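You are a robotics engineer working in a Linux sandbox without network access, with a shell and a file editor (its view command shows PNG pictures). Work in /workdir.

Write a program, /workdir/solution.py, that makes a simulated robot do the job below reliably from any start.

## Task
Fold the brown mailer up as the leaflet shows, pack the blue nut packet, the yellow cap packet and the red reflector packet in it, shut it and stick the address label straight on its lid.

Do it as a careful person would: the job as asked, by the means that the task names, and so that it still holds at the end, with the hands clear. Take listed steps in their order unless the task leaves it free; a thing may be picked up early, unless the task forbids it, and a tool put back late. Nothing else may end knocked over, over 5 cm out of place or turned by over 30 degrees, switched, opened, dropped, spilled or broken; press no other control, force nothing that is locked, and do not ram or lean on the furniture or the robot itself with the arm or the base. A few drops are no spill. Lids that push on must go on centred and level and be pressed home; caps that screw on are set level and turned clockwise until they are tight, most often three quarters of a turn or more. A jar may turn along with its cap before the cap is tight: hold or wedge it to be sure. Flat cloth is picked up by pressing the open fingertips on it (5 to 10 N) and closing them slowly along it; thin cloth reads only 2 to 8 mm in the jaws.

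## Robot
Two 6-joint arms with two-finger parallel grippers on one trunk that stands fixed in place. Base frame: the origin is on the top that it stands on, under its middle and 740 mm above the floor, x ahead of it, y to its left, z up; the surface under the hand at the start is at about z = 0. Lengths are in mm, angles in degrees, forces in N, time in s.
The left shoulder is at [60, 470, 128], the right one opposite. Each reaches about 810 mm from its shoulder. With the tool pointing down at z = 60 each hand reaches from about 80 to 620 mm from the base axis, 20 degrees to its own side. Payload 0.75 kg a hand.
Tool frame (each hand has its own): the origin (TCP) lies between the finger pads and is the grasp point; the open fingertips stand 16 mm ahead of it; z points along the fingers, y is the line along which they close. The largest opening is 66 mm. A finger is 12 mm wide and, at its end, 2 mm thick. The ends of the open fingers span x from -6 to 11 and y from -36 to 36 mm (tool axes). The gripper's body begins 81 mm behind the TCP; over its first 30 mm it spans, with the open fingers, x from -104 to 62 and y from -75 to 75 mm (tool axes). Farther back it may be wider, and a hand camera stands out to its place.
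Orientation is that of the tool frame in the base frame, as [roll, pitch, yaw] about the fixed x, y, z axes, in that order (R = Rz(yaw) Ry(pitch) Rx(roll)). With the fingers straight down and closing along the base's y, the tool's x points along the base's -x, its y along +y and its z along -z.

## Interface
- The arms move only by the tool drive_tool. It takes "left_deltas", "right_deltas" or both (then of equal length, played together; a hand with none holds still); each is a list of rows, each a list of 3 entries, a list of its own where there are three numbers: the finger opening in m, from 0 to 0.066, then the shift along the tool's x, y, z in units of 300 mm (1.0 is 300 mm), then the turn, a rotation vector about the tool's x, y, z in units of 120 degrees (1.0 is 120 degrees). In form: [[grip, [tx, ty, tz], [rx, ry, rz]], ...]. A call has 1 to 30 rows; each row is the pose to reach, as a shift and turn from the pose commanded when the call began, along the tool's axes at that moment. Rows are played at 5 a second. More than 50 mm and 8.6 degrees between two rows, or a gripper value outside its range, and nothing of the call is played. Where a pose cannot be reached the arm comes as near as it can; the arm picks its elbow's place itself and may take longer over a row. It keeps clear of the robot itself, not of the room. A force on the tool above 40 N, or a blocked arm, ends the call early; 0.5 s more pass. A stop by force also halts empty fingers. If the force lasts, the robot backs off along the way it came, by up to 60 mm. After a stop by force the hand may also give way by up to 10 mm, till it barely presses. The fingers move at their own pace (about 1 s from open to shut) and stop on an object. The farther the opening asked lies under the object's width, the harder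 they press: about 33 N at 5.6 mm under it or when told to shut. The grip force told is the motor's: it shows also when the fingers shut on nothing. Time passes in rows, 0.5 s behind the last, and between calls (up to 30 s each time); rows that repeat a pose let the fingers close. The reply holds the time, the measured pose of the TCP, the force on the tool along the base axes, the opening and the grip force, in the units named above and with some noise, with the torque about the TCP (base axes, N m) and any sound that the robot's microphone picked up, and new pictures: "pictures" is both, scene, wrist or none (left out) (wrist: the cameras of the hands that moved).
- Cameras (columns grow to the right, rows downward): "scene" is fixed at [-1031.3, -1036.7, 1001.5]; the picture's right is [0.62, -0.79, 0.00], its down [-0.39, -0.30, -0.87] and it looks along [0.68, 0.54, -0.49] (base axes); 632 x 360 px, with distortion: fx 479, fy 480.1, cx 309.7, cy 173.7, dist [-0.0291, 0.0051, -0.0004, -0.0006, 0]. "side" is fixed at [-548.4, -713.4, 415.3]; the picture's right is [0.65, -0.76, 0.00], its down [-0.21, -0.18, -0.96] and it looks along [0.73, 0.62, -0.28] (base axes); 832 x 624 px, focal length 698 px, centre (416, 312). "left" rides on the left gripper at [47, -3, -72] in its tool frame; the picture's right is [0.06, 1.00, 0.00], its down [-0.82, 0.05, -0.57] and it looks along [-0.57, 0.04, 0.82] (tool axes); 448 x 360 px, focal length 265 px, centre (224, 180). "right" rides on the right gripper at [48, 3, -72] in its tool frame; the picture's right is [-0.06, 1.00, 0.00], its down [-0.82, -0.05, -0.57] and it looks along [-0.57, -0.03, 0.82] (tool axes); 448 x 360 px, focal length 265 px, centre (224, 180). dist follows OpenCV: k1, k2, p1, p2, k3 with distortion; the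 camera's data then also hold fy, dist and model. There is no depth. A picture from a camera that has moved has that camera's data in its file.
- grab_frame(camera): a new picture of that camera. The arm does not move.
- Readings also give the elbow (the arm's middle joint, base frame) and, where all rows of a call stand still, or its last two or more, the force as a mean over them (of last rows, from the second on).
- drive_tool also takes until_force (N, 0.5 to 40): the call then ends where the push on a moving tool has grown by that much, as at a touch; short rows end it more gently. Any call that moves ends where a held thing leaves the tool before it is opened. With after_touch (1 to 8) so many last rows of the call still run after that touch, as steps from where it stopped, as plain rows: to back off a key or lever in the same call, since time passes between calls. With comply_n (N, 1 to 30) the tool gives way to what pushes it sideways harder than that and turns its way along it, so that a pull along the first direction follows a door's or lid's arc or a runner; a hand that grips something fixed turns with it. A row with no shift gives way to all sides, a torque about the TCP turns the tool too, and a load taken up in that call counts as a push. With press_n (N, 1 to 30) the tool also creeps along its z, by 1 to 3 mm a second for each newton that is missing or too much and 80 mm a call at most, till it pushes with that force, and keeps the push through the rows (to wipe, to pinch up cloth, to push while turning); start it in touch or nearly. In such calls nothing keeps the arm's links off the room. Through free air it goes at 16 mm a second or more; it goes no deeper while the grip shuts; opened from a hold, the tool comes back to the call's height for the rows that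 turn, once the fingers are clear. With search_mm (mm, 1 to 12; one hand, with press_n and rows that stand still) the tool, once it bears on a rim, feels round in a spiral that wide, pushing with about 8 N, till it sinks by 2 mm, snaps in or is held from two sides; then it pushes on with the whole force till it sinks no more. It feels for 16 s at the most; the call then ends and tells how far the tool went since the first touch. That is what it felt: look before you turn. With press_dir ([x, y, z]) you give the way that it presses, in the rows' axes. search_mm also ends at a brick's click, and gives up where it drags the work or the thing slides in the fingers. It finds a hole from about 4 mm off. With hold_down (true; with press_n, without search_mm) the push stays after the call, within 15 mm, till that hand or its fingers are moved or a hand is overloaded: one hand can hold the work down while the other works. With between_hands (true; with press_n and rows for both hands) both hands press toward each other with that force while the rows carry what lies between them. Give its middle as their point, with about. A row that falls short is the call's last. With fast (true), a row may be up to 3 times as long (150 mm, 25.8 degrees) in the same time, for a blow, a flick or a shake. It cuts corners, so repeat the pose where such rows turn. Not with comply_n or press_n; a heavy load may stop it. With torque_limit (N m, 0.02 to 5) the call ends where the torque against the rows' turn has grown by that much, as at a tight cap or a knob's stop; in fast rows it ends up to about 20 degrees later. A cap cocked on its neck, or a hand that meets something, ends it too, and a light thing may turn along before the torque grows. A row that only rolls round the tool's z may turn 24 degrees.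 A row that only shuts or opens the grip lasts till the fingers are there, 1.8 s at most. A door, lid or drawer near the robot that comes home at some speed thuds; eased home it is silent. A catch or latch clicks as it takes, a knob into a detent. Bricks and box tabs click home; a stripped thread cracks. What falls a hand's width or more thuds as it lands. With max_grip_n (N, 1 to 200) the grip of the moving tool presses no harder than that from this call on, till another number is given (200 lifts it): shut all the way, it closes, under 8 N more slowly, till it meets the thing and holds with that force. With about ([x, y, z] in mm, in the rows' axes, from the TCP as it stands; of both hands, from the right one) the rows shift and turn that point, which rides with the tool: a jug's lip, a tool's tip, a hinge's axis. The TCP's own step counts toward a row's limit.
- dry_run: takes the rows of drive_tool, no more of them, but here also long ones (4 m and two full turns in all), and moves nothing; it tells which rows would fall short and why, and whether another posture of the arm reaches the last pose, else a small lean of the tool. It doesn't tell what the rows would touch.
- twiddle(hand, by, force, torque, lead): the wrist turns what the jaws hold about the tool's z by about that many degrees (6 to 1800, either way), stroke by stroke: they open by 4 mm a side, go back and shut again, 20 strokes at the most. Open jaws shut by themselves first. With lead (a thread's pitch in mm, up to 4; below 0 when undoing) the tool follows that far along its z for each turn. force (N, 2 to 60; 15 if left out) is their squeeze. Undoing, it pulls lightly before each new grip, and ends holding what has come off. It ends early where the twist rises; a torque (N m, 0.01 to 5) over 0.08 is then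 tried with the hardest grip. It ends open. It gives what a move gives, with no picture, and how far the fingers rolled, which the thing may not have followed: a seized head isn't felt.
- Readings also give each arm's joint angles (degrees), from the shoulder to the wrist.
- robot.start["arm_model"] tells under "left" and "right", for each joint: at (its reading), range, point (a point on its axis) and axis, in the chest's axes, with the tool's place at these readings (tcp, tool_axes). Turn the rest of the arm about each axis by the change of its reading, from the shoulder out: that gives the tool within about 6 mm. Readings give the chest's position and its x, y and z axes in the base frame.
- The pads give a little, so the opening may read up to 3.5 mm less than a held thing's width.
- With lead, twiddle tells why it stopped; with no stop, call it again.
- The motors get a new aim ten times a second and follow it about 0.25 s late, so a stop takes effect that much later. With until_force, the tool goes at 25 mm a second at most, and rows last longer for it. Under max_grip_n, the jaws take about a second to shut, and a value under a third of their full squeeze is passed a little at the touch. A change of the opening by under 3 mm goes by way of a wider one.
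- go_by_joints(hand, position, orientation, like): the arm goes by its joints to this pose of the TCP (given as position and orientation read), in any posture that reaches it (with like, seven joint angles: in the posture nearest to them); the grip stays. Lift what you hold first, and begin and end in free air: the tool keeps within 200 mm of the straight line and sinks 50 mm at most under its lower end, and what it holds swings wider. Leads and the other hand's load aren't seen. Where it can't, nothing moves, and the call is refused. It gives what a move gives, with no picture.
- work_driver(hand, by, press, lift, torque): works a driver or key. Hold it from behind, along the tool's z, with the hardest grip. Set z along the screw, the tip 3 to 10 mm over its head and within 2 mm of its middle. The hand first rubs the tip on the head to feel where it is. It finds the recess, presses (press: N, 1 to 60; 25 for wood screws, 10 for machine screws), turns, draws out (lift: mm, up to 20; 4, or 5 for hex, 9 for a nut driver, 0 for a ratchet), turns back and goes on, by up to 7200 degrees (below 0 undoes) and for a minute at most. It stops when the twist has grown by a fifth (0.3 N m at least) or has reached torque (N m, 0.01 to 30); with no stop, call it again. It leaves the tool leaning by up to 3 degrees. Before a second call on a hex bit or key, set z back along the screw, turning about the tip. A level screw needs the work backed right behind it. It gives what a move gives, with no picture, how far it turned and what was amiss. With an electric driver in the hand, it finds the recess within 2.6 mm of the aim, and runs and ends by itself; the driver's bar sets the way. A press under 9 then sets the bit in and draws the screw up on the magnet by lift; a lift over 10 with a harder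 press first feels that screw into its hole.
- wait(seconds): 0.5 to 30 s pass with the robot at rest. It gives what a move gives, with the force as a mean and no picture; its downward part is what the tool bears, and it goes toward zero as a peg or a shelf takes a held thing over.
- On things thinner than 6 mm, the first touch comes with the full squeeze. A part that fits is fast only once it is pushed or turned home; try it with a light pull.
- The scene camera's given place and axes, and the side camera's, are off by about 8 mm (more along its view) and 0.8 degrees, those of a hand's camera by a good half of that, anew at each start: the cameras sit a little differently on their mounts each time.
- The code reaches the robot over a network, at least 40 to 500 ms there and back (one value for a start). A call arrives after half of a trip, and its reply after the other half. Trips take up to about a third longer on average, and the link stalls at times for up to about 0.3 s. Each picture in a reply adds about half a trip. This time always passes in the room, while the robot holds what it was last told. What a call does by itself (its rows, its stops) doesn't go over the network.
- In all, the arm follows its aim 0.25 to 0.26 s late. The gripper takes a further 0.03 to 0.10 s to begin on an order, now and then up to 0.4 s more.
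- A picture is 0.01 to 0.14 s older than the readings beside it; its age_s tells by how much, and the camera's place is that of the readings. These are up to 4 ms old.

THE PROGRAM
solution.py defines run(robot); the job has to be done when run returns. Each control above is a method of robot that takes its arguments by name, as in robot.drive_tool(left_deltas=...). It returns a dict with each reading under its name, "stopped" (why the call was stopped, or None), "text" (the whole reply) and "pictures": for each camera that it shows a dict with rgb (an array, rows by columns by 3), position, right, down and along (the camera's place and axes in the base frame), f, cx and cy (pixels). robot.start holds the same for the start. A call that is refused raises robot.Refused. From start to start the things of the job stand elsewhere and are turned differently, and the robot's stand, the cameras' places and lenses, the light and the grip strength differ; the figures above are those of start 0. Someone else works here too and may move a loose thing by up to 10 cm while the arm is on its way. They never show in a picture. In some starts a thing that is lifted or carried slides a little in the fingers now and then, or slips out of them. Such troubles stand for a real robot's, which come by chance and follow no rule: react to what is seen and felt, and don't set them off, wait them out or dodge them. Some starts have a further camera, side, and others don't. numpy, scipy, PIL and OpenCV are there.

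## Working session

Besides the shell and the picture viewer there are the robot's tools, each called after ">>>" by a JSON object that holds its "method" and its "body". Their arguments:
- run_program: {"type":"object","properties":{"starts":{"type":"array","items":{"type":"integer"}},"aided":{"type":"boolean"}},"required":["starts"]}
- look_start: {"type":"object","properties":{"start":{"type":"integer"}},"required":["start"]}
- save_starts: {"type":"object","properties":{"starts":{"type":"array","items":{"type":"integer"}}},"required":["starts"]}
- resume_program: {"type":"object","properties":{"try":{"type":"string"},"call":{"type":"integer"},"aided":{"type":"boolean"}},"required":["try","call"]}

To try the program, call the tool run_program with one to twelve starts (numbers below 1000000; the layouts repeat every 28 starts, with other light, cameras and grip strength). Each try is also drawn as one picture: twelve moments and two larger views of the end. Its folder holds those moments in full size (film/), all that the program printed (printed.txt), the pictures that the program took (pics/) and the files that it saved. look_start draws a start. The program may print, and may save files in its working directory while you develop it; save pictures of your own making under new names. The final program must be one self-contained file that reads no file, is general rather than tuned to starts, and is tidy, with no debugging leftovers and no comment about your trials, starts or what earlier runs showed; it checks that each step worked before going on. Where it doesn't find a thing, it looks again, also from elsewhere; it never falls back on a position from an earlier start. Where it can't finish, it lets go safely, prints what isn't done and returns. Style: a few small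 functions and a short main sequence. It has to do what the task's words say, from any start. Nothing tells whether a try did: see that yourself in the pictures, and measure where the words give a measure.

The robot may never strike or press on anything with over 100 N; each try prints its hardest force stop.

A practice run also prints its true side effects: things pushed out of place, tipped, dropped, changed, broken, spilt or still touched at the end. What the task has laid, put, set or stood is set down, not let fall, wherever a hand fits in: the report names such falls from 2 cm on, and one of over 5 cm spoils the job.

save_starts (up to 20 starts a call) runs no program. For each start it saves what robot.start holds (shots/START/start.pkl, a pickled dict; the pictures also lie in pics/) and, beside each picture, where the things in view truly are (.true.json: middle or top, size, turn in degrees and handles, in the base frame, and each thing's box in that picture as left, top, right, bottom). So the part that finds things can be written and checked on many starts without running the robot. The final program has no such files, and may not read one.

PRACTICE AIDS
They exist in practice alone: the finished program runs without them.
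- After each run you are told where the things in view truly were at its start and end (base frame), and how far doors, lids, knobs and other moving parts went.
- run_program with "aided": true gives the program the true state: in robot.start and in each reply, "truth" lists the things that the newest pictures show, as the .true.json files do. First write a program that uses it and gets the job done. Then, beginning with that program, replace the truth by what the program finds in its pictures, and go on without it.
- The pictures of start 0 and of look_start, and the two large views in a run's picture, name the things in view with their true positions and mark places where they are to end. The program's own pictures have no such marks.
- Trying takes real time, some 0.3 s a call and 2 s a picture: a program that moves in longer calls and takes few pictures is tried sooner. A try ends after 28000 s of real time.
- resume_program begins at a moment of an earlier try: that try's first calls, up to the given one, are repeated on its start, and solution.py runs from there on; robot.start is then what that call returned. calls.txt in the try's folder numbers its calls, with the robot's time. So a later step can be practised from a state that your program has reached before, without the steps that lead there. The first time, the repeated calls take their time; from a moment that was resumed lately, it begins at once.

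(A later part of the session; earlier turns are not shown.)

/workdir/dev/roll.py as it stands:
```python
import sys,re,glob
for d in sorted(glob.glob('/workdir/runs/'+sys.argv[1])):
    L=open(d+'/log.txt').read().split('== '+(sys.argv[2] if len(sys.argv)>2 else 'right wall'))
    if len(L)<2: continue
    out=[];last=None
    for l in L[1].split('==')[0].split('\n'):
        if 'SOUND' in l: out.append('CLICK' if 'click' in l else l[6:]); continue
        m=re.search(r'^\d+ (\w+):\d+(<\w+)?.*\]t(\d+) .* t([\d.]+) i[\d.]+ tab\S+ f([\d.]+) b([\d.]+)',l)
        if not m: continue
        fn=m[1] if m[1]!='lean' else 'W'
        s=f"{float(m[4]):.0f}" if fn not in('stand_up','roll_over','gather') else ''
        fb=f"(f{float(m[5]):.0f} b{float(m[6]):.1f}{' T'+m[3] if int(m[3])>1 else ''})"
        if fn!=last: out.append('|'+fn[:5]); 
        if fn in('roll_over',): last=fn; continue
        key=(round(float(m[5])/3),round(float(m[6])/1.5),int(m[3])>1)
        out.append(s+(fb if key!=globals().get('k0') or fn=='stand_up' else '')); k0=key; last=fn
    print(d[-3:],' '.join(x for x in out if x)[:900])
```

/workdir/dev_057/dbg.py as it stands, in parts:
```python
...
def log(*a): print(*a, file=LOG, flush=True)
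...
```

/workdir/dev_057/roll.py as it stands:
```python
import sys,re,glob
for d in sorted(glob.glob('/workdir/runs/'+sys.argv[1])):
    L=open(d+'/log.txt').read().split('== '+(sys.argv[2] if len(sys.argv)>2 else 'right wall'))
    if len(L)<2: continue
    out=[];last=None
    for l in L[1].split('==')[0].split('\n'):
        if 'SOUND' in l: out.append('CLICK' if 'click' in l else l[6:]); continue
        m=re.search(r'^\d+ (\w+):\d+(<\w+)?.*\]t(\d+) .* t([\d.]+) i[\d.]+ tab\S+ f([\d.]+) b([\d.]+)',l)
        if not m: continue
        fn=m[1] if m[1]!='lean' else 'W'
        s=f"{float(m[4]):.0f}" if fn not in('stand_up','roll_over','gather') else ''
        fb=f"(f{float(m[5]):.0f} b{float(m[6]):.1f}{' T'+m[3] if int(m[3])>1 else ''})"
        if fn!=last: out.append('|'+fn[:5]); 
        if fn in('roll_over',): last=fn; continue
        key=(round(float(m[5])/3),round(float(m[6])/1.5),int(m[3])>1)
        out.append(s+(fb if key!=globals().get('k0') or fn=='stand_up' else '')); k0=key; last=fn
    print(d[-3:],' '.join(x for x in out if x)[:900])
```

View /workdir/runs/057_start133/film.png

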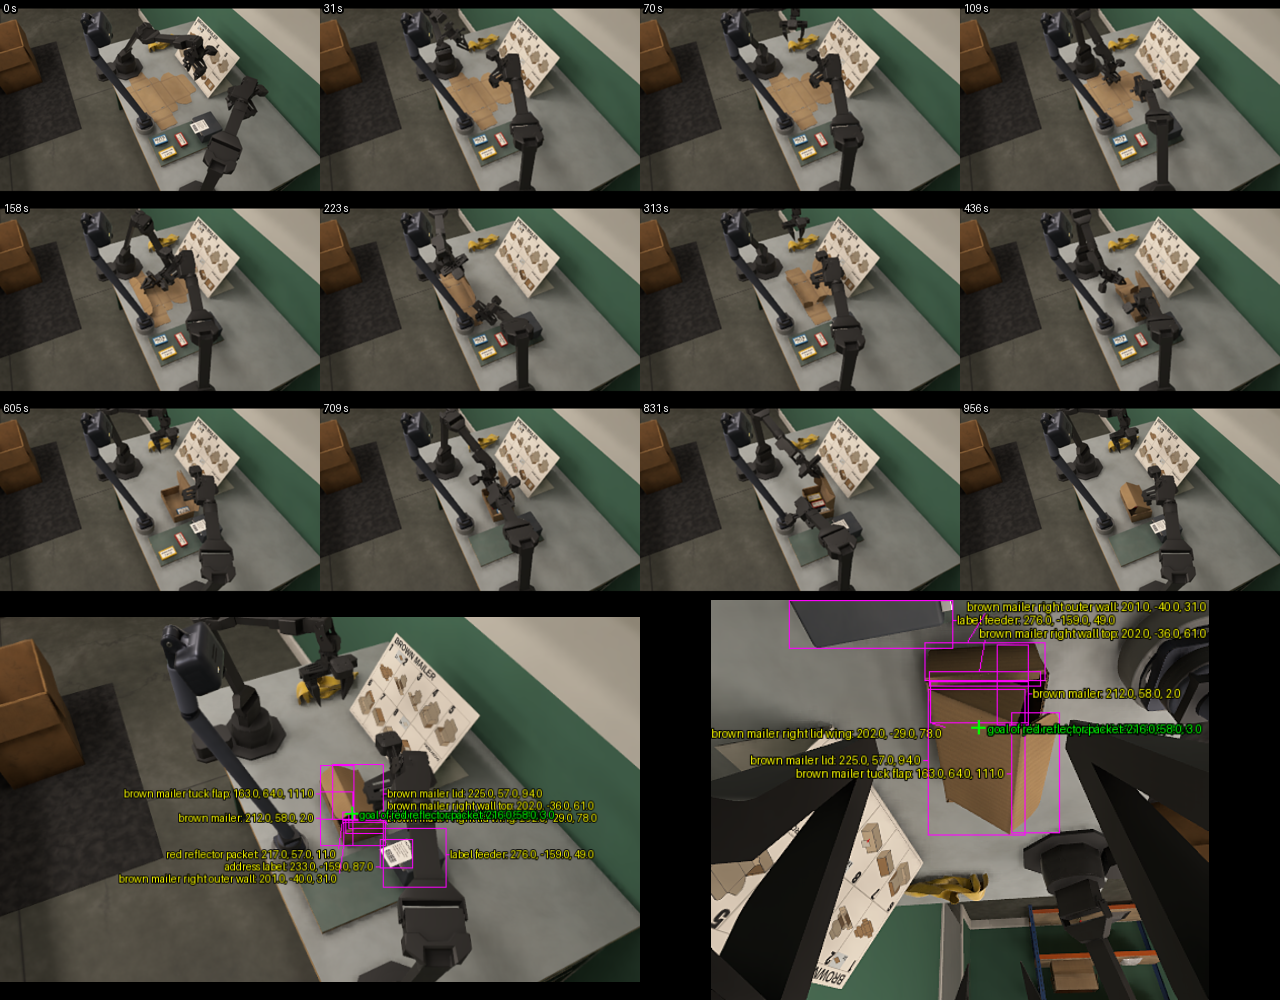

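```bash
cd /workdir && for s in 124 125 126 127 128 129 130 131 132 133 134 135; do echo "$s $(sed -n '/== tuck/,/== lid/p' runs/057_start$s/log.txt | grep LOOK | tail -1 | grep -oE 'err=.*' | cut -c1-120) | $(grep -m1 'shut:1402' runs/057_start$s/log.txt | grep -oE 'L\[.*' | cut -c1-70)"; done; sed -n '/== yellow/,/== red/p' runs/057_start124/log.txt | cut -c1-175 | head -75
```

```text
124 err=[4.7 0.4 -0.3] Rwing=79(85) | L[-32 1 55] e[2 0 1] F[1 0 4] g=66.0 lid=90 tuck=89
125 err=[12.9 -0.1 -0.7] Louter=94(90) Rwing=84(88) Rinner=97(94) | L[-16 1 59] e[2 0 5] F[-1 4 13] g=66.0 Lwing=89 lid=82 tuck=95
126 err=[1.9 2.5 -0.7] Louter=96(90) Ltop=83(87) Linner=97(92) Rwing=84(88) Rtop=83(79) Rinner=97(100) | L[-33 5 54] e[2 2 0] F[1 0 4] g=65.9 lid=91 tuck=88
127 err=[-3.2 -3.0 0.7] Lwing=83(88) Rwing=78(86) | L[-38 -3 55] e[1 0 2] F[0 -1 4] g=65.9 lid=90 tuck=89
128 err=[2.9 -2.6 -0.8] Louter=95(90) | L[-31 -1 53] e[2 1 -0] F[0 1 5] g=65.9 lid=90 tuck=89
129 err=[4.0 -0.9 0.0] Louter=94(90) Rwing=82(86) Rtop=83(80) | L[-30 -1 54] e[2 0 1] F[1 0 4] g=66.0 lid=90 tuck=89
130 err=[-2.2 -2.4 -0.0] Louter=93(90) | L[-34 -3 63] e[2 1 9] F[-2 5 21] g=65.8 lid=82
131 err=[-1.6 -3.9 0.2] Rwing=81(85) | L[-34 -3 52] e[2 1 -1] F[1 0 5] g=65.9 lid=90 tuck=89
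132 err=[0.5 1.3 -0.3] Louter=95(90) Rwing=83(87) | L[-36 2 54] e[1 0 0] F[0 0 4] g=66.0 lid=90 tuck=89
133 err=[4.0 0.5 0.5] front=88(84) Lfrontear=85(90) Lwing=84(87) Louter=95(90) Ltop=83(80) Rtop=83(87) Rinner=97(92) | L[-22 0 60] e[3 0 7] F[1 2 9] g=65.5 lid=84 tuck=93
134 err=[11.2 -3.7 -0.2] back=92(89) Louter=94(90) Router=72(90) | L[-24 -1 53] e[2 1 -1] F[0 0 4] g=65.6 lid=92 tuck=87
135 err=[2.0 -1.0 0.3] front=88(85) Louter=98(90) Ltop=83(80) Rtop=83(80) | L[-24 1 60] e[3 0 7] F[0 6 19] g=65.8 lid=83 tuck=94
== yellow packet 289
290 travel:839<peer<locate t=635 box=[231 56 -1]t0 R[-143 -333 243] e[0 -1 -2] F[1 2 0] g=65.9 
291 FOLLOW follow:1792<spot<locate yel 1.0 [27.9 -220.8 25.9 2.6 -0.0] err=[-0.1 3.2 -2.1 0.6] tilt 0
292 travel:839<take_packet<take_packet t=640 box=[231 56 -1]t0 R[-219 -282 77] e[-2 -1 -0] F[1 1 2] g=60.9 
293 FOLLOW follow:1792<take_packet<take_packet yel 1.0 [27.6 -221.3 28.0 2.6 0.0] err=[-0.4 2.7 -0.0 0.6] tilt 0
294 take_packet:1465<take_packet<pack t=642 box=[231 56 -1]t0 R[-217 -283 43] e[1 -1 2] F[0 -1 0] g=60.9 
295 take_packet:1466<take_packet<pack t=643 box=[231 56 -1]t0 R[-217 -282 21] e[1 0 2] F[0 0 2] g=60.9 
296 take_packet:1467<take_packet<pack t=646 box=[231 56 -1]t0 R[-216 -282 20] e[1 0 1] F[-1 -1 2] g=45.2 
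297 lay:1490<pack t=647 box=[231 56 -1]t0 R[-216 -282 49] e[1 0 -0] F[0 -1 -2] g=45.2 
299 travel:839<lay<pack t=656 box=[231 56 -1]t0 R[-19 43 107] e[2 -1 -2] F[1 1 0] g=45.2 
300 LOOK lay:1492<pack l ok 261/0.98 0.2s err=[5.0 1.7 0.4] front=88(85) Louter=93(90)
301 FOLLOW follow:1792<slid<lay yel 0 [0.0 0.0 0.0 0.0 0.0] err=[23.1 -2.8 1.0 -0.3] tilt 18
301 FOLLOW follow:1792<slid<lay yel 0 [-14.0 0.0 0.0 0.0 0.0] err=[37.1 -3.1 1.1 -0.3] tilt 18
301 FOLLOW follow:1792<slid<lay yel 0.9661016949152542 [21.4 0.1 -2.8 -0.1 0.7] err=[1.8 -1.6 -1.8 -0.7] tilt 18
301 FOLLOW follow:1792<slid<lay yel 0 [-28.0 0.0 0.0 0.0 0.0] err=[51.1 -3.5 1.1 -0.3] tilt 18
301 FOLLOW follow:1792<slid<lay yel 0 [28.0 0.0 0.0 0.0 0.0] err=[-4.9 -2.1 0.9 -0.3] tilt 18
302 lay:1495<pack t=660 box=[233 57 -2]t3 R[21 52 33] e[-1 1 4] F[0 1 1] g=45.2 
303 lay:1496<pack t=662 box=[240 60 -5]t0 R[13 49 18] e[1 0 0] F[-2 -1 3] g=45.2 
304 lay:1497<pack t=664 box=[241 60 -6]t0 R[-19 38 105] e[-5 1 -4] F[1 1 -2] g=53.2 
305 FOLLOW follow:1792<lay<pack yel 1.0 [241.6 110.4 19.7 177.6 -0.0] err=[2.6 1.4 0.7 0.6] tilt 0
306 travel:839<watch<inspect t=669 box=[241 60 -6]t0 R[-3 -187 266] e[2 0 -1] F[2 3 2] g=53.2 
307 watch:881<inspect t=670 box=[241 60 -6]t0 R[-3 -187 267] e[1 0 -1] F[2 3 1] g=66.0 
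308 LOOK inspect:889 lr ok 627/0.93 0.5s err=[3.2 1.8 -0.1] front=88(85) Louter=94(90)
309 travel:839<peer<locate t=674 box=[241 60 -6]t0 R[-124 -346 244] e[-1 3 -1] F[1 2 1] g=66.0 
310 FOLLOW follow:1792<spot<locate yel 1.0 [238.2 106.9 27.1 -0.4 0.0] err=[-0.8 -2.1 8.1 2.6] tilt 0
311 travel:839<peer<locate t=679 box=[241 60 -6]t0 R[-35 -76 248] e[2 -2 1] F[-2 -6 -4] g=66.0 
312 FOLLOW follow:1792<spot<locate yel 1.0 [240.8 112.3 19.2 -3.1 0.0] err=[1.8 3.3 0.2 -0.1] tilt 0
313 travel:839<nudge<pack t=685 box=[241 60 -6]t0 R[-11 52 78] e[-5 1 9] F[1 2 1] g=0.0 
314 travel:839<press<nudge t=687 box=[241 60 -6]t0 R[-9 51 36] e[-3 0 -8] F[0 1 2] g=0.0 
315 press:854<nudge<pack t=688 box=[241 60 -6]t0 R[-7 53 24] e[-1 1 -2] F[0 1 1] g=0.0 
316 press:855<nudge<pack t=689 box=[241 60 -6]t0 R[-6 53 19] e[-1 1 -0] F[0 2 10] g=0.0 
317 bear:848<press<nudge t=690 box=[241 60 -6]t0 R[-6 52 19] e[-1 1 -0] F[0 0 2] g=0.0 
318 bear:848<press<nudge t=691 box=[241 61 -6]t0 R[-6 52 19] e[-1 1 -0] F[0 -1 6] g=0.0 
319 nudge:1511<pack t=692 box=[250 61 -8]t0 R[-6 52 19] e[-1 -1 0] F[-2 -4 8] g=0.0 
320 let_up:860<nudge<pack t=694 box=[250 62 -8]t0 R[-6 52 60] e[-2 1 -4] F[0 1 -2] g=0.0 
321 nudge:1513<pack t=695 box=[250 62 -8]t0 R[-27 45 104] e[2 1 -0] F[-2 -7 -1] g=0.0 
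322 travel:839<watch<inspect t=699 box=[250 62 -8]t0 R[-2 -188 269] e[3 0 1] F[1 4 2] g=0.0 
323 watch:881<inspect<pack t=700 box=[250 62 -8]t0 R[-4 -188 268] e[1 1 -0] F[2 3 3] g=65.8 
324 LOOK inspect:889<pack lr ok 617/0.93 617/0.93 0.4s err=[3.7 1.7 -0.8] front=88(85) Louter=93(90) Router=86(90)
325 travel:839<peer<locate t=704 box=[250 62 -8]t0 R[-37 -77 249] e[-1 -1 2] F[-1 -6 -3] g=65.8 
326 FOLLOW follow:1792<spot<locate yel 1.0 [253.6 114.2 19.1 -5.1 0.0] err=[2.6 3.2 0.1 -0.1] tilt 0
327 travel:839<watch<inspect t=708 box=[250 62 -8]t0 R[0 -188 266] e[3 -1 -2] F[1 3 2] g=65.8 
328 watch:881<inspect t=709 box=[250 62 -8]t0 R[0 -188 266] e[3 -1 -2] F[0 0 -0] g=65.8 
329 LOOK inspect:889 lr ok 623/0.94 0.5s err=[3.9 1.3 -0.8] Louter=93(90) Router=86(90)
330 travel:839<peer<locate t=713 box=[250 62 -8]t0 R[-122 -355 242] e[-3 1 -3] F[0 1 0] g=65.8 
331 FOLLOW follow:1792<spot<locate yel 1.0 [249.9 108.8 27.9 -4.6 0.0] err=[-1.1 -2.2 8.9 0.4] tilt 0
332 travel:839<peer<locate t=718 box=[250 62 -8]t0 R[-37 -78 253] e[-2 -2 5] F[-2 -7 -3] g=65.8 
333 FOLLOW follow:1792<spot<locate yel 1.0 [253.5 114.3 19.1 -4.5 0.0] err=[2.5 3.3 0.1 0.5] tilt 0
334 travel:839<nudge<pack t=724 box=[250 62 -8]t0 R[-7 55 71] e[-2 3 2] F[1 1 2] g=0.0 
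335 travel:839<press<nudge t=726 box=[250 62 -8]t0 R[-5 54 42] e[-1 2 -2] F[0 -1 1] g=0.0 
336 press:854<nudge<pack t=726 box=[250 62 -8]t0 R[-6 53 26] e[-2 1 0] F[0 0 1] g=0.0 
337 press:855<nudge<pack t=728 box=[250 62 -8]t0 R[-4 52 19] e[0 0 -0] F[-1 -2 9] g=0.0 
338 nudge:1511<pack t=730 box=[258 64 -10]t0 R[-4 52 20] e[-2 0 0] F[-3 0 6] g=0.0 
339 let_up:860<nudge<pack t=731 box=[258 64 -10]t0 R[-4 51 60] e[-2 0 -4] F[0 0 -2] g=0.0 
340 nudge:1513<pack t=732 box=[258 64 -10]t0 R[-24 41 94] e[2 -2 -10] F[-1 -4 -1] g=0.0 
341 travel:839<watch<inspect t=736 box=[258 64 -10]t0 R[-2 -193 268] e[1 -2 -0] F[2 3 2] g=0.0 
342 watch:881<inspect<pack t=737 box=[258 64 -10]t0 R[-3 -193 268] e[1 -1 -0] F[1 2 2] g=65.6 
343 LOOK inspect:889<pack lr ok 668/0.93 0.4s err=[3.8 1.3 -0.2] Louter=93(90) Router=85(90)
344 travel:839<peer<locate t=741 box=[258 64 -10]t0 R[-36 -74 248] e[-1 3 1] F[-2 -6 -4] g=65.6 
345 FOLLOW follow:1792<spot<locate yel 1.0 [263.1 115.9 19.2 -6.1 0.0] err=[2.1 2.9 0.2 0.9] tilt 0
346 travel:839<watch<inspect t=745 box=[258 64 -10]t0 R[-2 -190 268] e[0 0 -0] F[1 3 3] g=65.6 
347 watch:881<inspect t=746 box=[258 64 -10]t0 R[-2 -190 269] e[1 0 0] F[2 4 3] g=65.6 
348 LOOK inspect:889 lr ok 658/0.93 658/0.93 0.8s err=[4.2 1.2 -0.3] Louter=93(90) Router=85(90)
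== red packet 348
```

```bash
cd /workdir && sed -n '/== front wall/,/== back wall/p' runs/057_start127/log.txt | cut -c1-185 | head -32; echo; for s in 124 125 126 127 128 129 130 131 132 133 134 135; do echo "$s lever=$(grep -c 'lever:978' runs/057_start$s/log.txt) drags=$(grep -c 'drag:1037' runs/057_start$s/log.txt) bad=$(grep -c ' BAD ' runs/057_start$s/log.txt) maxF=$(python3 - <<P
import re
m=[]
for l in open('runs/057_start$s/log.txt'):
    for f in re.findall(r'F\[([-\d ]+)\]',l):
        v=[float(x) for x in f.split()]; m.append((round(sum(x*x for x in v)**.5),l.split()[1].split('<')[0]))
print(sorted(m)[-3:])
P
)"; done; python3 dev/roll.py '057_*' | cut -c1-200
```

```text
== front wall 33
34 travel:839<press<drag t=80 box=[64 214 11]t0 L[45 61 28] e[-1 1 0] F[0 0 0] g=0.0 
35 press:854<drag<front_wall t=81 box=[64 214 11]t0 L[45 60 10] e[0 0 -0] F[0 1 1] g=0.0 
36 press:855<drag<front_wall t=83 box=[64 214 11]t0 L[45 60 3] e[0 0 0] F[-1 3 15] g=0.0 
37 bear:848<press<drag t=84 box=[64 214 11]t0 L[45 60 3] e[0 0 0] F[-1 4 16] g=0.0 
38 bear:848<press<drag t=84 box=[64 213 11]t0 L[46 59 3] e[0 -2 0] F[-1 4 7] g=0.0 
39 bear:848<press<drag t=85 box=[64 213 11]t0 L[46 59 3] e[0 -2 -0] F[-2 3 18] g=0.0 
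40 travel:839<press<drag t=89 box=[64 213 11]t0 R[146 -84 30] e[0 0 2] F[0 1 2] g=0.0 
41 press:854<drag<front_wall t=90 box=[64 213 11]t0 R[146 -83 10] e[-1 0 -0] F[0 2 0] g=0.0 
42 press:855<drag<front_wall t=92 box=[64 213 11]t0 R[145 -84 3] e[-1 0 -0] F[0 3 10] g=0.0 
STOP 43 stopped in row 7 (left hand): the force on the tool passed its limit at 40 N (the readings are from after the stop); the commanded
43 drag:1037<front_wall t=94 box=[76 209 7]t0 L[47 60 3] e[0 0 0] F[2 -2 1] g=0.2 R[146 -82 6] e[0 0 0] F[-1 -5 1] g=0.0 
44 withdraw:1647 t=95 box=[75 209 7]t0 L[47 60 3] e[-1 0 0] F[0 -1 -2] g=30.2 
45 withdraw:1650 t=96 box=[75 209 7]t0 L[47 60 65] e[-1 0 2] F[1 0 -1] g=30.2 
46 withdraw:1647 t=98 box=[76 208 6]t0 R[146 -74 11] e[-2 4 5] F[-1 -1 -0] g=29.8 
47 withdraw:1650 t=99 box=[75 208 6]t0 R[143 -106 63] e[0 3 4] F[2 5 0] g=30.0 
48 travel:839<watch<inspect t=104 box=[75 208 6]t0 L[138 131 272] e[0 2 2] F[0 0 -1] g=30.2 
49 watch:881<inspect t=105 box=[75 208 6]t0 L[137 130 273] e[-1 1 3] F[1 -1 -1] g=65.9 
50 travel:839<watch<inspect t=109 box=[75 208 6]t0 R[77 -186 267] e[-3 0 5] F[0 1 -1] g=30.0 
51 watch:881<inspect t=111 box=[75 208 6]t0 R[77 -187 271] e[-3 -1 8] F[-1 -1 -1] g=65.9 
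52 LOOK inspect:889 lr ok 505/0.95 0.2s err=[-3.1 -2.0 0.7] 
53 travel:839<press<drag t=118 box=[75 208 6]t0 L[45 60 28] e[-2 1 0] F[0 -1 2] g=0.0 
54 press:854<drag<front_wall t=118 box=[75 208 6]t0 L[45 58 10] e[0 -1 -0] F[0 -1 2] g=0.0 
55 press:855<drag<front_wall t=120 box=[75 208 6]t0 L[45 58 3] e[-1 -1 -0] F[1 0 14] g=0.0 
56 bear:848<press<drag t=121 box=[75 208 6]t0 L[45 58 3] e[0 -1 0] F[0 3 10] g=0.0 
57 travel:839<press<drag t=125 box=[75 208 6]t0 R[149 -84 30] e[1 1 2] F[1 2 2] g=0.0 
58 press:854<drag<front_wall t=126 box=[75 208 6]t0 R[150 -85 13] e[2 0 3] F[0 1 1] g=0.0 
59 press:855<drag<front_wall t=128 box=[75 208 6]t0 R[149 -86 3] e[1 -1 -0] F[0 1 9] g=0.0 
60 drag:1037<front_wall t=130 box=[88 212 1]t0 L[48 59 3] e[-1 -1 0] F[-5 2 10] g=0.0 R[159 -89 2] e[8 -5 -0] F[1 6 8] g=0.0 
61 let_up:860<drag<front_wall t=132 box=[87 212 0]t0 L[49 60 62] e[0 -1 -1] F[0 -1 -2] g=0.0 R[150 -79 62] e[-4 2 -1] F[1 0 -2] g=0.0 
62 travel:839<watch<drag t=136 box=[87 212 0]t0 R[85 -181 262] e[-2 1 -1] F[0 0 -1] g=0.0 
63 watch:881<drag<front_wall t=137 box=[87 212 0]t0 R[85 -182 265] e[-2 0 3] F[2 6 2] g=65.9 

124 lever=2 drags=3 bad=0 maxF=[(28, 'lever:984'), (30, 'front_wall:1061'), (30, 'front_wall:1064')]
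125 lever=2 drags=2 bad=0 maxF=[(30, 'bear:848'), (30, 'front_wall:1064'), (32, 'front_wall:1064')]
126 lever=2 drags=3 bad=0 maxF=[(28, 'lever:984'), (29, 'front_wall:1064'), (29, 'front_wall:1064')]
127 lever=2 drags=2 bad=0 maxF=[(29, 'front_wall:1064'), (30, 'bear:848'), (30, 'front_wall:1064')]
128 lever=2 drags=2 bad=0 maxF=[(27, 'lever:984'), (28, 'front_wall:1064'), (31, 'front_wall:1064')]
129 lever=3 drags=3 bad=0 maxF=[(28, 'front_wall:1064'), (30, 'front_wall:1064'), (31, 'front_wall:1064')]
130 lever=2 drags=2 bad=0 maxF=[(30, 'front_wall:1064'), (30, 'shut:1403'), (31, 'front_wall:1064')]
131 lever=2 drags=2 bad=0 maxF=[(28, 'front_wall:1061'), (29, 'front_wall:1064'), (30, 'front_wall:1064')]
132 lever=2 drags=1 bad=0 maxF=[(28, 'front_wall:1064'), (29, 'front_wall:1061'), (30, 'front_wall:1064')]
133 lever=2 drags=2 bad=0 maxF=[(27, 'shut:1403'), (29, 'front_wall:1064'), (30, 'bear:848')]
134 lever=2 drags=1 bad=0 maxF=[(29, 'bear:848'), (30, 'front_wall:1061'), (30, 'front_wall:1064')]
135 lever=2 drags=3 bad=0 maxF=[(28, 'front_wall:1064'), (29, 'front_wall:1064'), (30, 'front_wall:1061')]
124 |roll_ |close 69(f83 b91.0) 79 89 93 95 |W 76 62 70 70 69 69 CLICK 81 82 82 |press 82
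125 |roll_ |close 74(f84 b90.5) 86 93 98 98 |W 97 96 96 77 69 CLICK 81 84 84(f86 b90.1) 84 84 85 85 |press 85
126 |roll_ |close 68(f84 b90.2) 74 84 91 90 |W 71 61 CLICK 80 81 81 81 81 82 82 |press 81
127 |roll_ |close 69(f83 b90.8) 79 90 93 96(f83 b90.7) |W 74 62 70 70 70 69 CLICK 81 83 83 |press 82
128 CLICK
129 CLICK
130 |roll_ |close 69(f82 b91.1) 81 88 92 92(f82 b90.3) |W 75 62 66 69 69 CLICK 82 82 83(f84 b90.1) 83 |press 82
131 |roll_ |close 71(f84 b90.9) 82 94 98 97(f84 b90.7) |W 74 56 70 70 70 CLICK 80 80 81 81 |press 81
132 |roll_ |close 75 87 94 98 97 |W 83 68 CLICK 81 81 82 82 82 83 83 |press 83
133 |roll_ |close 70(f82 b90.7) 80(f82 b90.8) 88 89 90(f82 b90.6) |W 70 58 60 CLICK 80 80 80 80 80(f84 b90.4) 80 |press 80
134 |roll_ |close 75 85 92 95 96 |W 75 62 80 CLICK 82 82 82 82 84 84 |press 84
135 |roll_ |close 71 80 89 92 93 |W 70 58 67 CLICK 81 81 81 81 82 82 |press 80
```

```bash
cd /workdir && for d in runs/056_start* runs/057_start*; do echo "${d: -3} $(sed -n '/== lid/,/== label/p' $d/log.txt | grep -E '^[0-9]+ shut:' | sed -n '2,4p' | sed -E 's/.*box=\[([^]]*)\]t[0-9]+ /B[\1] /; s/ g=[0-9.]+//g; s/ R\[[^]]*\] e\[[^]]*\] F\[[^]]*\]//; s/[LR]wing=[0-9]+ ?//g' | tr '\n' '|' | cut -c1-230)"; done
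```

```text
112 B[236 63 -1] L[8 -2 180] e[-1 -1 1] F[-1 0 2] |B[237 63 -1] L[-9 -3 100] e[0 -1 2] F[-3 -1 6] lid=51 tuck=120|B[237 63 -1] L[-11 -2 75] e[3 -1 5] F[-4 2 12] lid=71 tuck=130|
113 B[239 57 -2] L[-13 0 171] e[-2 -1 -1] F[0 0 2] tuck=54|B[239 56 -2] L[-17 1 100] e[0 -1 2] F[-4 0 5] lid=49 tuck=118|B[239 56 -2] L[-20 1 76] e[2 -1 6] F[-3 1 9] lid=68 tuck=126|
114 
115 B[232 58 -2] L[-5 -1 173] e[0 -2 0] F[0 -1 3] tuck=52|B[232 57 -2] L[-16 -2 100] e[-2 -4 2] F[-4 -1 4] lid=54 tuck=116|B[232 57 -2] L[-17 -2 75] e[1 -3 5] F[-4 2 9] lid=72 tuck=125|
116 B[229 54 -1] L[7 1 179] e[-1 -1 1] F[0 -1 3] tuck=54|B[229 54 -1] L[-8 0 99] e[-2 -2 1] F[-4 0 5] lid=56 tuck=118|B[229 54 -1] L[-10 1 76] e[1 -1 6] F[-3 2 10] lid=74 tuck=127|
117 B[231 52 -2] L[-7 1 171] e[-2 0 0] F[0 -1 3] tuck=55|B[232 51 -2] L[-14 0 100] e[-3 -2 2] F[-3 -2 5] lid=52 tuck=114|B[232 51 -2] L[-17 0 74] e[-2 -2 5] F[-5 1 9] lid=73 tuck=120|
118 B[236 59 -2] L[-10 -1 170] e[-1 0 -1] F[-1 -1 3] tuck=53|B[237 59 -2] L[-18 -2 98] e[-1 -1 0] F[-4 0 4] lid=51 tuck=119|B[237 58 -2] L[-20 -1 73] e[2 -1 4] F[-4 1 10] lid=70 tuck=127|
119 B[250 58 -8] L[14 2 176] e[-1 -1 1] F[0 0 1] tuck=60|B[249 58 -9] L[2 1 100] e[4 -3 2] F[-2 0 5] lid=50 tuck=127|B[249 58 -9] L[1 1 77] e[8 -3 8] F[-1 1 11] back=86 lid=66 tuck=137|
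120 B[235 61 -2] L[-11 -2 171] e[-1 0 -0] F[-2 1 3] tuck=52|B[235 60 -2] L[-17 -3 99] e[-2 -2 0] F[-3 1 4] lid=51 tuck=116|B[236 60 -2] L[-21 -3 74] e[0 -2 4] F[-5 1 10] lid=71 tuck=122|
121 B[233 59 0] L[12 -3 177] e[-1 -1 -2] F[0 -2 2] tuck=55|B[233 58 0] L[-5 -3 100] e[-1 -2 2] F[-3 0 5] lid=53 tuck=121|B[233 58 0] L[-5 -3 76] e[4 -2 7] F[-4 0 12] back=87 lid=68 tuck=135|
122 
123 B[228 58 -2] L[17 2 177] e[-1 -1 -4] F[0 -2 3] lid=29 tuck=60|B[229 58 -2] L[-5 1 101] e[-2 -2 3] F[-3 -2 5] lid=57 tuck=119|B[229 58 -2] L[-6 2 78] e[2 -1 8] F[-3 2 12] lid=74 tuck=129|
124 B[263 66 -10] L[-9 -1 169] e[-1 -2 -0] F[0 0 2] tuck=55|B[266 64 -10] L[-19 -2 98] e[-3 -4 -0] F[-3 1 5] lid=55 tuck=112|B[266 64 -10] L[-22 -1 74] e[-1 -4 4] F[-5 2 7] lid=74 tuck=114|
125 B[230 64 -5] L[3 0 171] e[-2 -1 1] F[-1 0 2] tuck=53|B[231 63 -4] L[-3 0 100] e[-1 -2 2] F[-3 1 5] lid=51 tuck=116|B[231 63 -4] L[-3 1 75] e[4 -1 5] F[-2 1 8] lid=68 tuck=132|
126 B[238 56 -1] L[-12 2 170] e[-1 -1 1] F[0 0 1] tuck=53|B[239 56 -1] L[-19 2 99] e[-3 -1 0] F[-4 -1 5] lid=54 tuck=112|B[240 55 -1] L[-23 3 73] e[-1 -1 4] F[-4 0 8] lid=74 tuck=117|
127 B[253 62 -8] L[-13 -4 173] e[-2 -1 1] F[0 1 2] tuck=52|B[255 61 -8] L[-23 -6 100] e[-4 -2 2] F[-4 -1 4] lid=55 tuck=116|B[257 60 -8] L[-28 -5 74] e[-2 -2 5] F[-5 3 9] lid=74 tuck=119|
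128 B[233 61 -1] L[-9 -4 170] e[-1 -1 -0] F[0 -2 2] tuck=53|B[234 60 -1] L[-15 -3 98] e[-2 -2 -0] F[-4 0 4] lid=54 tuck=116|B[234 60 -1] L[-18 -3 73] e[0 -2 3] F[-4 0 7] lid=73 tuck=122|
129 B[240 64 -3] L[-8 -3 171] e[-2 -1 1] F[1 -1 3] |B[241 63 -2] L[-14 -2 98] e[-2 -2 0] F[-4 0 4] lid=54 tuck=116|B[241 63 -2] L[-16 -1 75] e[2 -1 5] F[-5 2 8] lid=72 tuck=124|
130 B[241 56 -2] L[-15 -3 171] e[-2 -1 0] F[0 -1 2] tuck=52|B[241 56 -2] L[-22 -3 99] e[-4 0 1] F[-4 0 4] lid=54 tuck=114|B[242 55 -3] L[-26 -3 73] e[-2 0 3] F[-5 0 7] lid=74 tuck=117|
131 B[235 65 -1] L[-16 -5 170] e[-2 -1 -0] F[1 0 2] tuck=52|B[235 65 -1] L[-23 -6 98] e[-4 -2 -1] F[-4 -2 5] lid=54 tuck=113|B[235 65 -1] L[-21 -4 73] e[3 0 3] F[-3 3 8] lid=71 tuck=126|
132 B[237 52 -4] L[-14 1 169] e[-1 0 0] F[0 0 3] tuck=52|B[238 50 -4] L[-21 1 100] e[-3 -2 1] F[-4 0 4] lid=53 tuck=112|B[239 50 -4] L[-26 0 75] e[-2 -3 5] F[-5 2 8] lid=73 tuck=114|
133 B[227 57 -7] L[-4 0 171] e[-1 -1 -1] F[0 -1 3] tuck=55|B[226 57 -7] L[-3 1 99] e[6 -1 1] F[-1 -2 4] lid=47 tuck=127|B[226 57 -7] L[-9 1 76] e[5 -1 6] F[-4 2 12] lid=69 tuck=133|
134 B[233 65 -3] L[-2 -4 170] e[-1 0 0] F[-1 -1 2] tuck=53|B[233 65 -2] L[-8 -4 98] e[-2 -1 -1] F[-3 0 5] lid=54 tuck=116|B[235 64 -2] L[-14 -3 73] e[-1 -1 3] F[-4 2 8] lid=74 tuck=118|
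135 B[231 54 -3] L[-6 -1 171] e[-1 0 0] F[-1 0 2] tuck=56|B[232 54 -3] L[-9 -1 96] e[2 0 -2] F[-3 -1 2] lid=52 tuck=115|B[232 54 -3] L[-11 -1 76] e[6 0 6] F[-3 4 11] lid=68 tuck=131|
```

```bash
cd /workdir && cat > /tmp/pk.py <<'P'
import pickle,glob,numpy as np
for d in sorted(glob.glob('runs/057_start*')):
    f=open(d+'/looks.pkl','rb'); out={}
    while True:
        try: r=pickle.load(f)
        except EOFError: break
        T=r['truth']
        if 'base' not in T: continue
        b=T['base']; yaw=np.radians((b['yaw']+180)%180-90); R=np.array([[np.cos(yaw),np.sin(yaw)],[-np.sin(yaw),np.cos(yaw)]])
        for k in r['fresh']:
            if 'packet' in k and 'base' in r['fresh']:
                p=R@(np.array(T[k]['centre'][:2])-b['centre'][:2])
                if abs(p[1])<90 and abs(p[0])<60 and T[k]['centre'][2]<16:
                    l=out.setdefault(k[:3],[])
                    if not l or np.abs(np.array(l[-1][1])-p).max()>2.4: l.append((r['where'].split(':')[0]+str(r['n']),p.round().astype(int).tolist()))
    print(d[-3:],out)
P
python3 /tmp/pk.py; grep -E "lay:1496" runs/057_start13[014]/log.txt | cut -c1-140
```

```text
124 {'blu': [('keep286', [10, -53]), ('keep343', [7, -54]), ('keep363', [8, -57])], 'yel': [('keep305', [-7, 49]), ('keep363', [-6, 52])], 'red': [('keep363', [5, -1])]}
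125 {'blu': [('keep279', [7, -52]), ('keep316', [8, -56])], 'yel': [('keep298', [-5, 46]), ('keep316', [-6, 51])], 'red': [('keep316', [6, 0])]}
126 {'blu': [('keep286', [8, -53]), ('keep419', [8, -56])], 'yel': [('keep305', [6, 50]), ('keep413', [7, 53])], 'red': [('keep323', [8, 1])]}
127 {'blu': [('keep284', [19, -54]), ('keep367', [18, -59]), ('keep457', [20, -63])], 'yel': [('keep305', [-8, 45]), ('keep376', [-8, 48])], 'red': [('keep367', [6, -4])]}
128 {'blu': [('keep272', [4, -53])], 'yel': [('keep290', [-10, 51]), ('keep404', [-11, 54])], 'red': [('keep308', [4, 0])]}
129 {'blu': [('keep293', [-9, -50]), ('keep329', [-10, -56])], 'yel': [('keep311', [-11, 52]), ('keep329', [-11, 55])], 'red': [('keep329', [7, -1])]}
130 {'blu': [('keep271', [3, -53]), ('keep308', [4, -60])], 'yel': [('keep290', [4, 49]), ('keep404', [4, 52])], 'red': [('keep308', [3, -3])]}
131 {'blu': [('keep273', [4, -54]), ('keep323', [4, -59])], 'yel': [('keep291', [-10, 46]), ('keep328', [-12, 49])], 'red': [('keep323', [5, -4])]}
132 {'blu': [('keep257', [6, -53]), ('keep294', [7, -57])], 'yel': [('keep276', [7, 51]), ('keep294', [7, 55])], 'red': [('keep294', [6, 0])]}
133 {'blu': [('keep272', [18, -52]), ('keep326', [18, -56])], 'yel': [('keep308', [0, 51]), ('keep432', [-1, 54])], 'red': [('keep326', [5, -1])]}
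134 {'blu': [('keep260', [-7, -53]), ('keep297', [-7, -58])], 'yel': [('keep279', [5, 49])], 'red': [('keep297', [5, -2])]}
135 {'blu': [('keep284', [6, -52]), ('keep321', [6, -55])], 'yel': [('keep303', [8, 54]), ('keep411', [7, 57])], 'red': [('keep321', [6, 1])]}
runs/057_start130/log.txt:269 lay:1496<pack t=592 box=[235 60 0]t0 R[-3 -53 14] e[0 1 -1] F[0 0 1] g=44.9 
runs/057_start130/log.txt:288 lay:1496<pack t=630 box=[235 60 0]t0 R[-2 46 19] e[1 -1 1] F[0 0 1] g=45.2 
runs/057_start130/log.txt:306 lay:1496<pack t=665 box=[235 60 0]t0 R[-2 -3 10] e[1 -1 -0] F[1 0 2] g=39.3 
runs/057_start131/log.txt:271 lay:1496<pack t=631 box=[233 63 1]t0 R[-2 -56 16] e[0 1 1] F[0 1 2] g=45.1 
runs/057_start131/log.txt:289 lay:1496<pack t=671 box=[233 63 1]t0 R[-1 45 17] e[1 0 -0] F[-1 1 2] g=45.5 
runs/057_start131/log.txt:321 lay:1496<pack t=734 box=[233 63 1]t0 R[0 -5 10] e[-1 -1 -1] F[1 1 0] g=39.2 
runs/057_start134/log.txt:258 lay:1496<pack t=621 box=[223 61 0]t1 R[29 -56 15] e[0 0 1] F[0 1 3] g=44.8 lid=0
runs/057_start134/log.txt:277 lay:1496<pack t=664 box=[229 64 -2]t0 R[12 46 17] e[1 0 -0] F[0 0 1] g=45.4 
runs/057_start134/log.txt:295 lay:1496<pack t=702 box=[229 64 -2]t0 R[11 -4 9] e[0 -1 -1] F[0 0 1] g=39.6 
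```

```bash
cd /workdir && for s in 129 134 127; do echo "-- $s"; sed -n '/== blue/,/== yellow/p' runs/057_start$s/log.txt | grep -E "slid|lay:|take_packet:1467" | cut -c1-165; done; echo; grep -h "slid<" runs/057_start1{26,28,30,32,35}/log.txt | grep -v " 0 \[" | awk '{print $4,$5,$6,$11,$12,$13,$14}' | cut -c1-60 | head -50
```

```text
-- 129
284 take_packet:1467<take_packet<pack t=606 box=[228 59 0]t0 R[-192 -220 18] e[0 -1 -1] F[-1 0 2] g=45.1 
285 lay:1490<pack t=608 box=[228 59 0]t0 R[-192 -221 47] e[1 -1 -2] F[0 0 -3] g=45.1 
288 LOOK lay:1492<pack l ok 252/0.99 0.2s err=[3.1 -1.8 -0.2] front=89(85) Louter=94(90)
289 FOLLOW follow:1792<slid<lay blu 0 [0.0 0.0 0.0 0.0 0.0] err=[32.0 -2.5 -0.6 2.3] tilt 12
289 FOLLOW follow:1792<slid<lay blu 0 [-14.0 0.0 0.0 0.0 0.0] err=[46.0 -2.7 -0.6 2.3] tilt 12
289 FOLLOW follow:1792<slid<lay blu 0 [14.0 0.0 0.0 0.0 0.0] err=[18.0 -2.4 -0.6 2.3] tilt 12
289 FOLLOW follow:1792<slid<lay blu 0 [-28.0 0.0 0.0 0.0 0.0] err=[60.0 -2.9 -0.6 2.3] tilt 12
289 FOLLOW follow:1792<slid<lay blu 0.9433962264150944 [32.3 -1.4 -1.6 -2.1 -0.1] err=[-0.3 -1.1 -2.4 0.2] tilt 12
290 lay:1495<pack t=622 box=[229 59 0]t3 R[21 -53 29] e[-1 1 2] F[0 -1 2] g=45.1 
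291 lay:1496<pack t=623 box=[229 59 0]t2 R[21 -54 17] e[-1 0 2] F[-1 1 3] g=45.1 lid=1
292 lay:1497<pack t=626 box=[236 61 -2]t0 R[-11 -47 104] e[-2 1 -3] F[0 1 -2] g=52.1 
-- 134
251 take_packet:1467<take_packet<pack t=602 box=[223 61 0]t0 R[-174 -219 18] e[-1 0 -1] F[1 -1 3] g=45.0 
252 lay:1490<pack t=603 box=[223 61 0]t0 R[-173 -218 49] e[0 1 -0] F[0 0 -2] g=45.0 
255 LOOK lay:1492<pack l ok 257/0.98 0.3s err=[9.1 -3.7 -0.2] Louter=94(90) Router=85(90)
256 FOLLOW follow:1792<slid<lay blu 0 [0.0 0.0 0.0 0.0 0.0] err=[38.0 -1.4 -0.5 -0.8] tilt 11
256 FOLLOW follow:1792<slid<lay blu 0 [-14.0 0.0 0.0 0.0 0.0] err=[52.0 -1.6 -0.5 -0.8] tilt 11
256 FOLLOW follow:1792<slid<lay blu 0 [14.0 0.0 0.0 0.0 0.0] err=[24.0 -1.2 -0.5 -0.8] tilt 11
256 FOLLOW follow:1792<slid<lay blu 0 [-28.0 0.0 0.0 0.0 0.0] err=[66.0 -1.8 -0.5 -0.8] tilt 11
256 FOLLOW follow:1792<slid<lay blu 0.9622641509433962 [32.2 -0.3 -1.3 0.2 0.1] err=[5.8 -0.9 -1.9 -0.6] tilt 11
257 lay:1495<pack t=619 box=[223 61 0]t3 R[28 -55 24] e[-1 1 -2] F[0 1 1] g=44.8 
258 lay:1496<pack t=621 box=[223 61 0]t1 R[29 -56 15] e[0 0 1] F[0 1 3] g=44.8 lid=0
259 lay:1497<pack t=623 box=[229 64 -2]t0 R[-4 -51 103] e[-4 0 -3] F[0 1 -1] g=52.0 lid=2
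-- 127
275 take_packet:1467<take_packet<pack t=593 box=[233 58 -1]t0 R[-201 -237 19] e[-1 0 -1] F[0 2 4] g=44.8 
276 lay:1490<pack t=595 box=[233 58 -1]t0 R[-200 -237 48] e[0 1 -1] F[0 0 -2] g=44.8 
279 LOOK lay:1492<pack l ok 275/0.91 275/0.91 0.6s err=[-4.0 -3.4 0.9] Louter=93(90) Router=85(90)
280 FOLLOW follow:1792<slid<lay blu 0 [0.0 0.0 0.0 0.0 0.0] err=[-24.2 0.5 -1.0 0.4] tilt 11
280 FOLLOW follow:1792<slid<lay blu 0 [-14.0 0.0 0.0 0.0 0.0] err=[-10.2 0.3 -0.9 0.4] tilt 11
280 FOLLOW follow:1792<slid<lay blu 0 [14.0 0.0 0.0 0.0 0.0] err=[-38.2 0.6 -1.0 0.4] tilt 11
280 FOLLOW follow:1792<slid<lay blu 0 [-28.0 0.0 0.0 0.0 0.0] err=[3.8 0.2 -0.9 0.4] tilt 11
280 FOLLOW follow:1792<slid<lay blu 0 [28.0 0.0 0.0 0.0 0.0] err=[-52.2 0.8 -1.0 0.4] tilt 11
281 lay:1495<pack t=609 box=[237 56 1]t0 R[-8 -53 24] e[1 0 -3] F[0 -2 -0] g=44.8 
282 lay:1496<pack t=610 box=[237 56 1]t0 R[-8 -53 16] e[1 0 1] F[0 1 1] g=44.8 
283 lay:1497<pack t=612 box=[237 56 1]t0 R[-35 -42 106] e[-2 2 -1] F[0 0 -2] g=51.9 

blu 0.9722222222222222 [-0.5 err=[-1.2 3.2 -2.7 -0.5]
yel 0.95 [0.4 err=[-2.1 0.1 -2.3 0.6]
red 0.972972972972973 [1.0 err=[-1.1 2.9 -1.7 0.1]
blu 0.9347826086956522 [1.3 err=[0.3 -0.5 -0.4 0.3]
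red 0.9782608695652174 [1.3 err=[1.3 -1.7 -0.4 0.0]
blu 0.9777777777777777 [0.2 err=[-3.6 0.4 -2.6 -0.3]
yel 0.9230769230769231 [-0.2 err=[-2.7 -3.0 -2.8 1.3]
red 1.0 [1.3 err=[-3.9 0.1 -1.8 -0.5]
blu 1.0 [-1.2 err=[-1.0 2.5 -2.4 0.5]
yel 1.0 [1.5 err=[-1.8 -0.5 -2.8 1.0]
red 1.0 [2.6 err=[-1.3 1.5 -2.6 -0.0]
blu 0.9574468085106383 [0.0 err=[0.2 -0.4 -3.4 1.0]
yel 1.0 [-0.1 err=[0.8 -3.2 -2.9 -0.1]
yel 0.6111111111111112 [-14.0 err=[14.8 -3.7 -2.5 0.1]
red 0.9782608695652174 [0.7 err=[-0.0 -1.7 -2.7 0.8]
```

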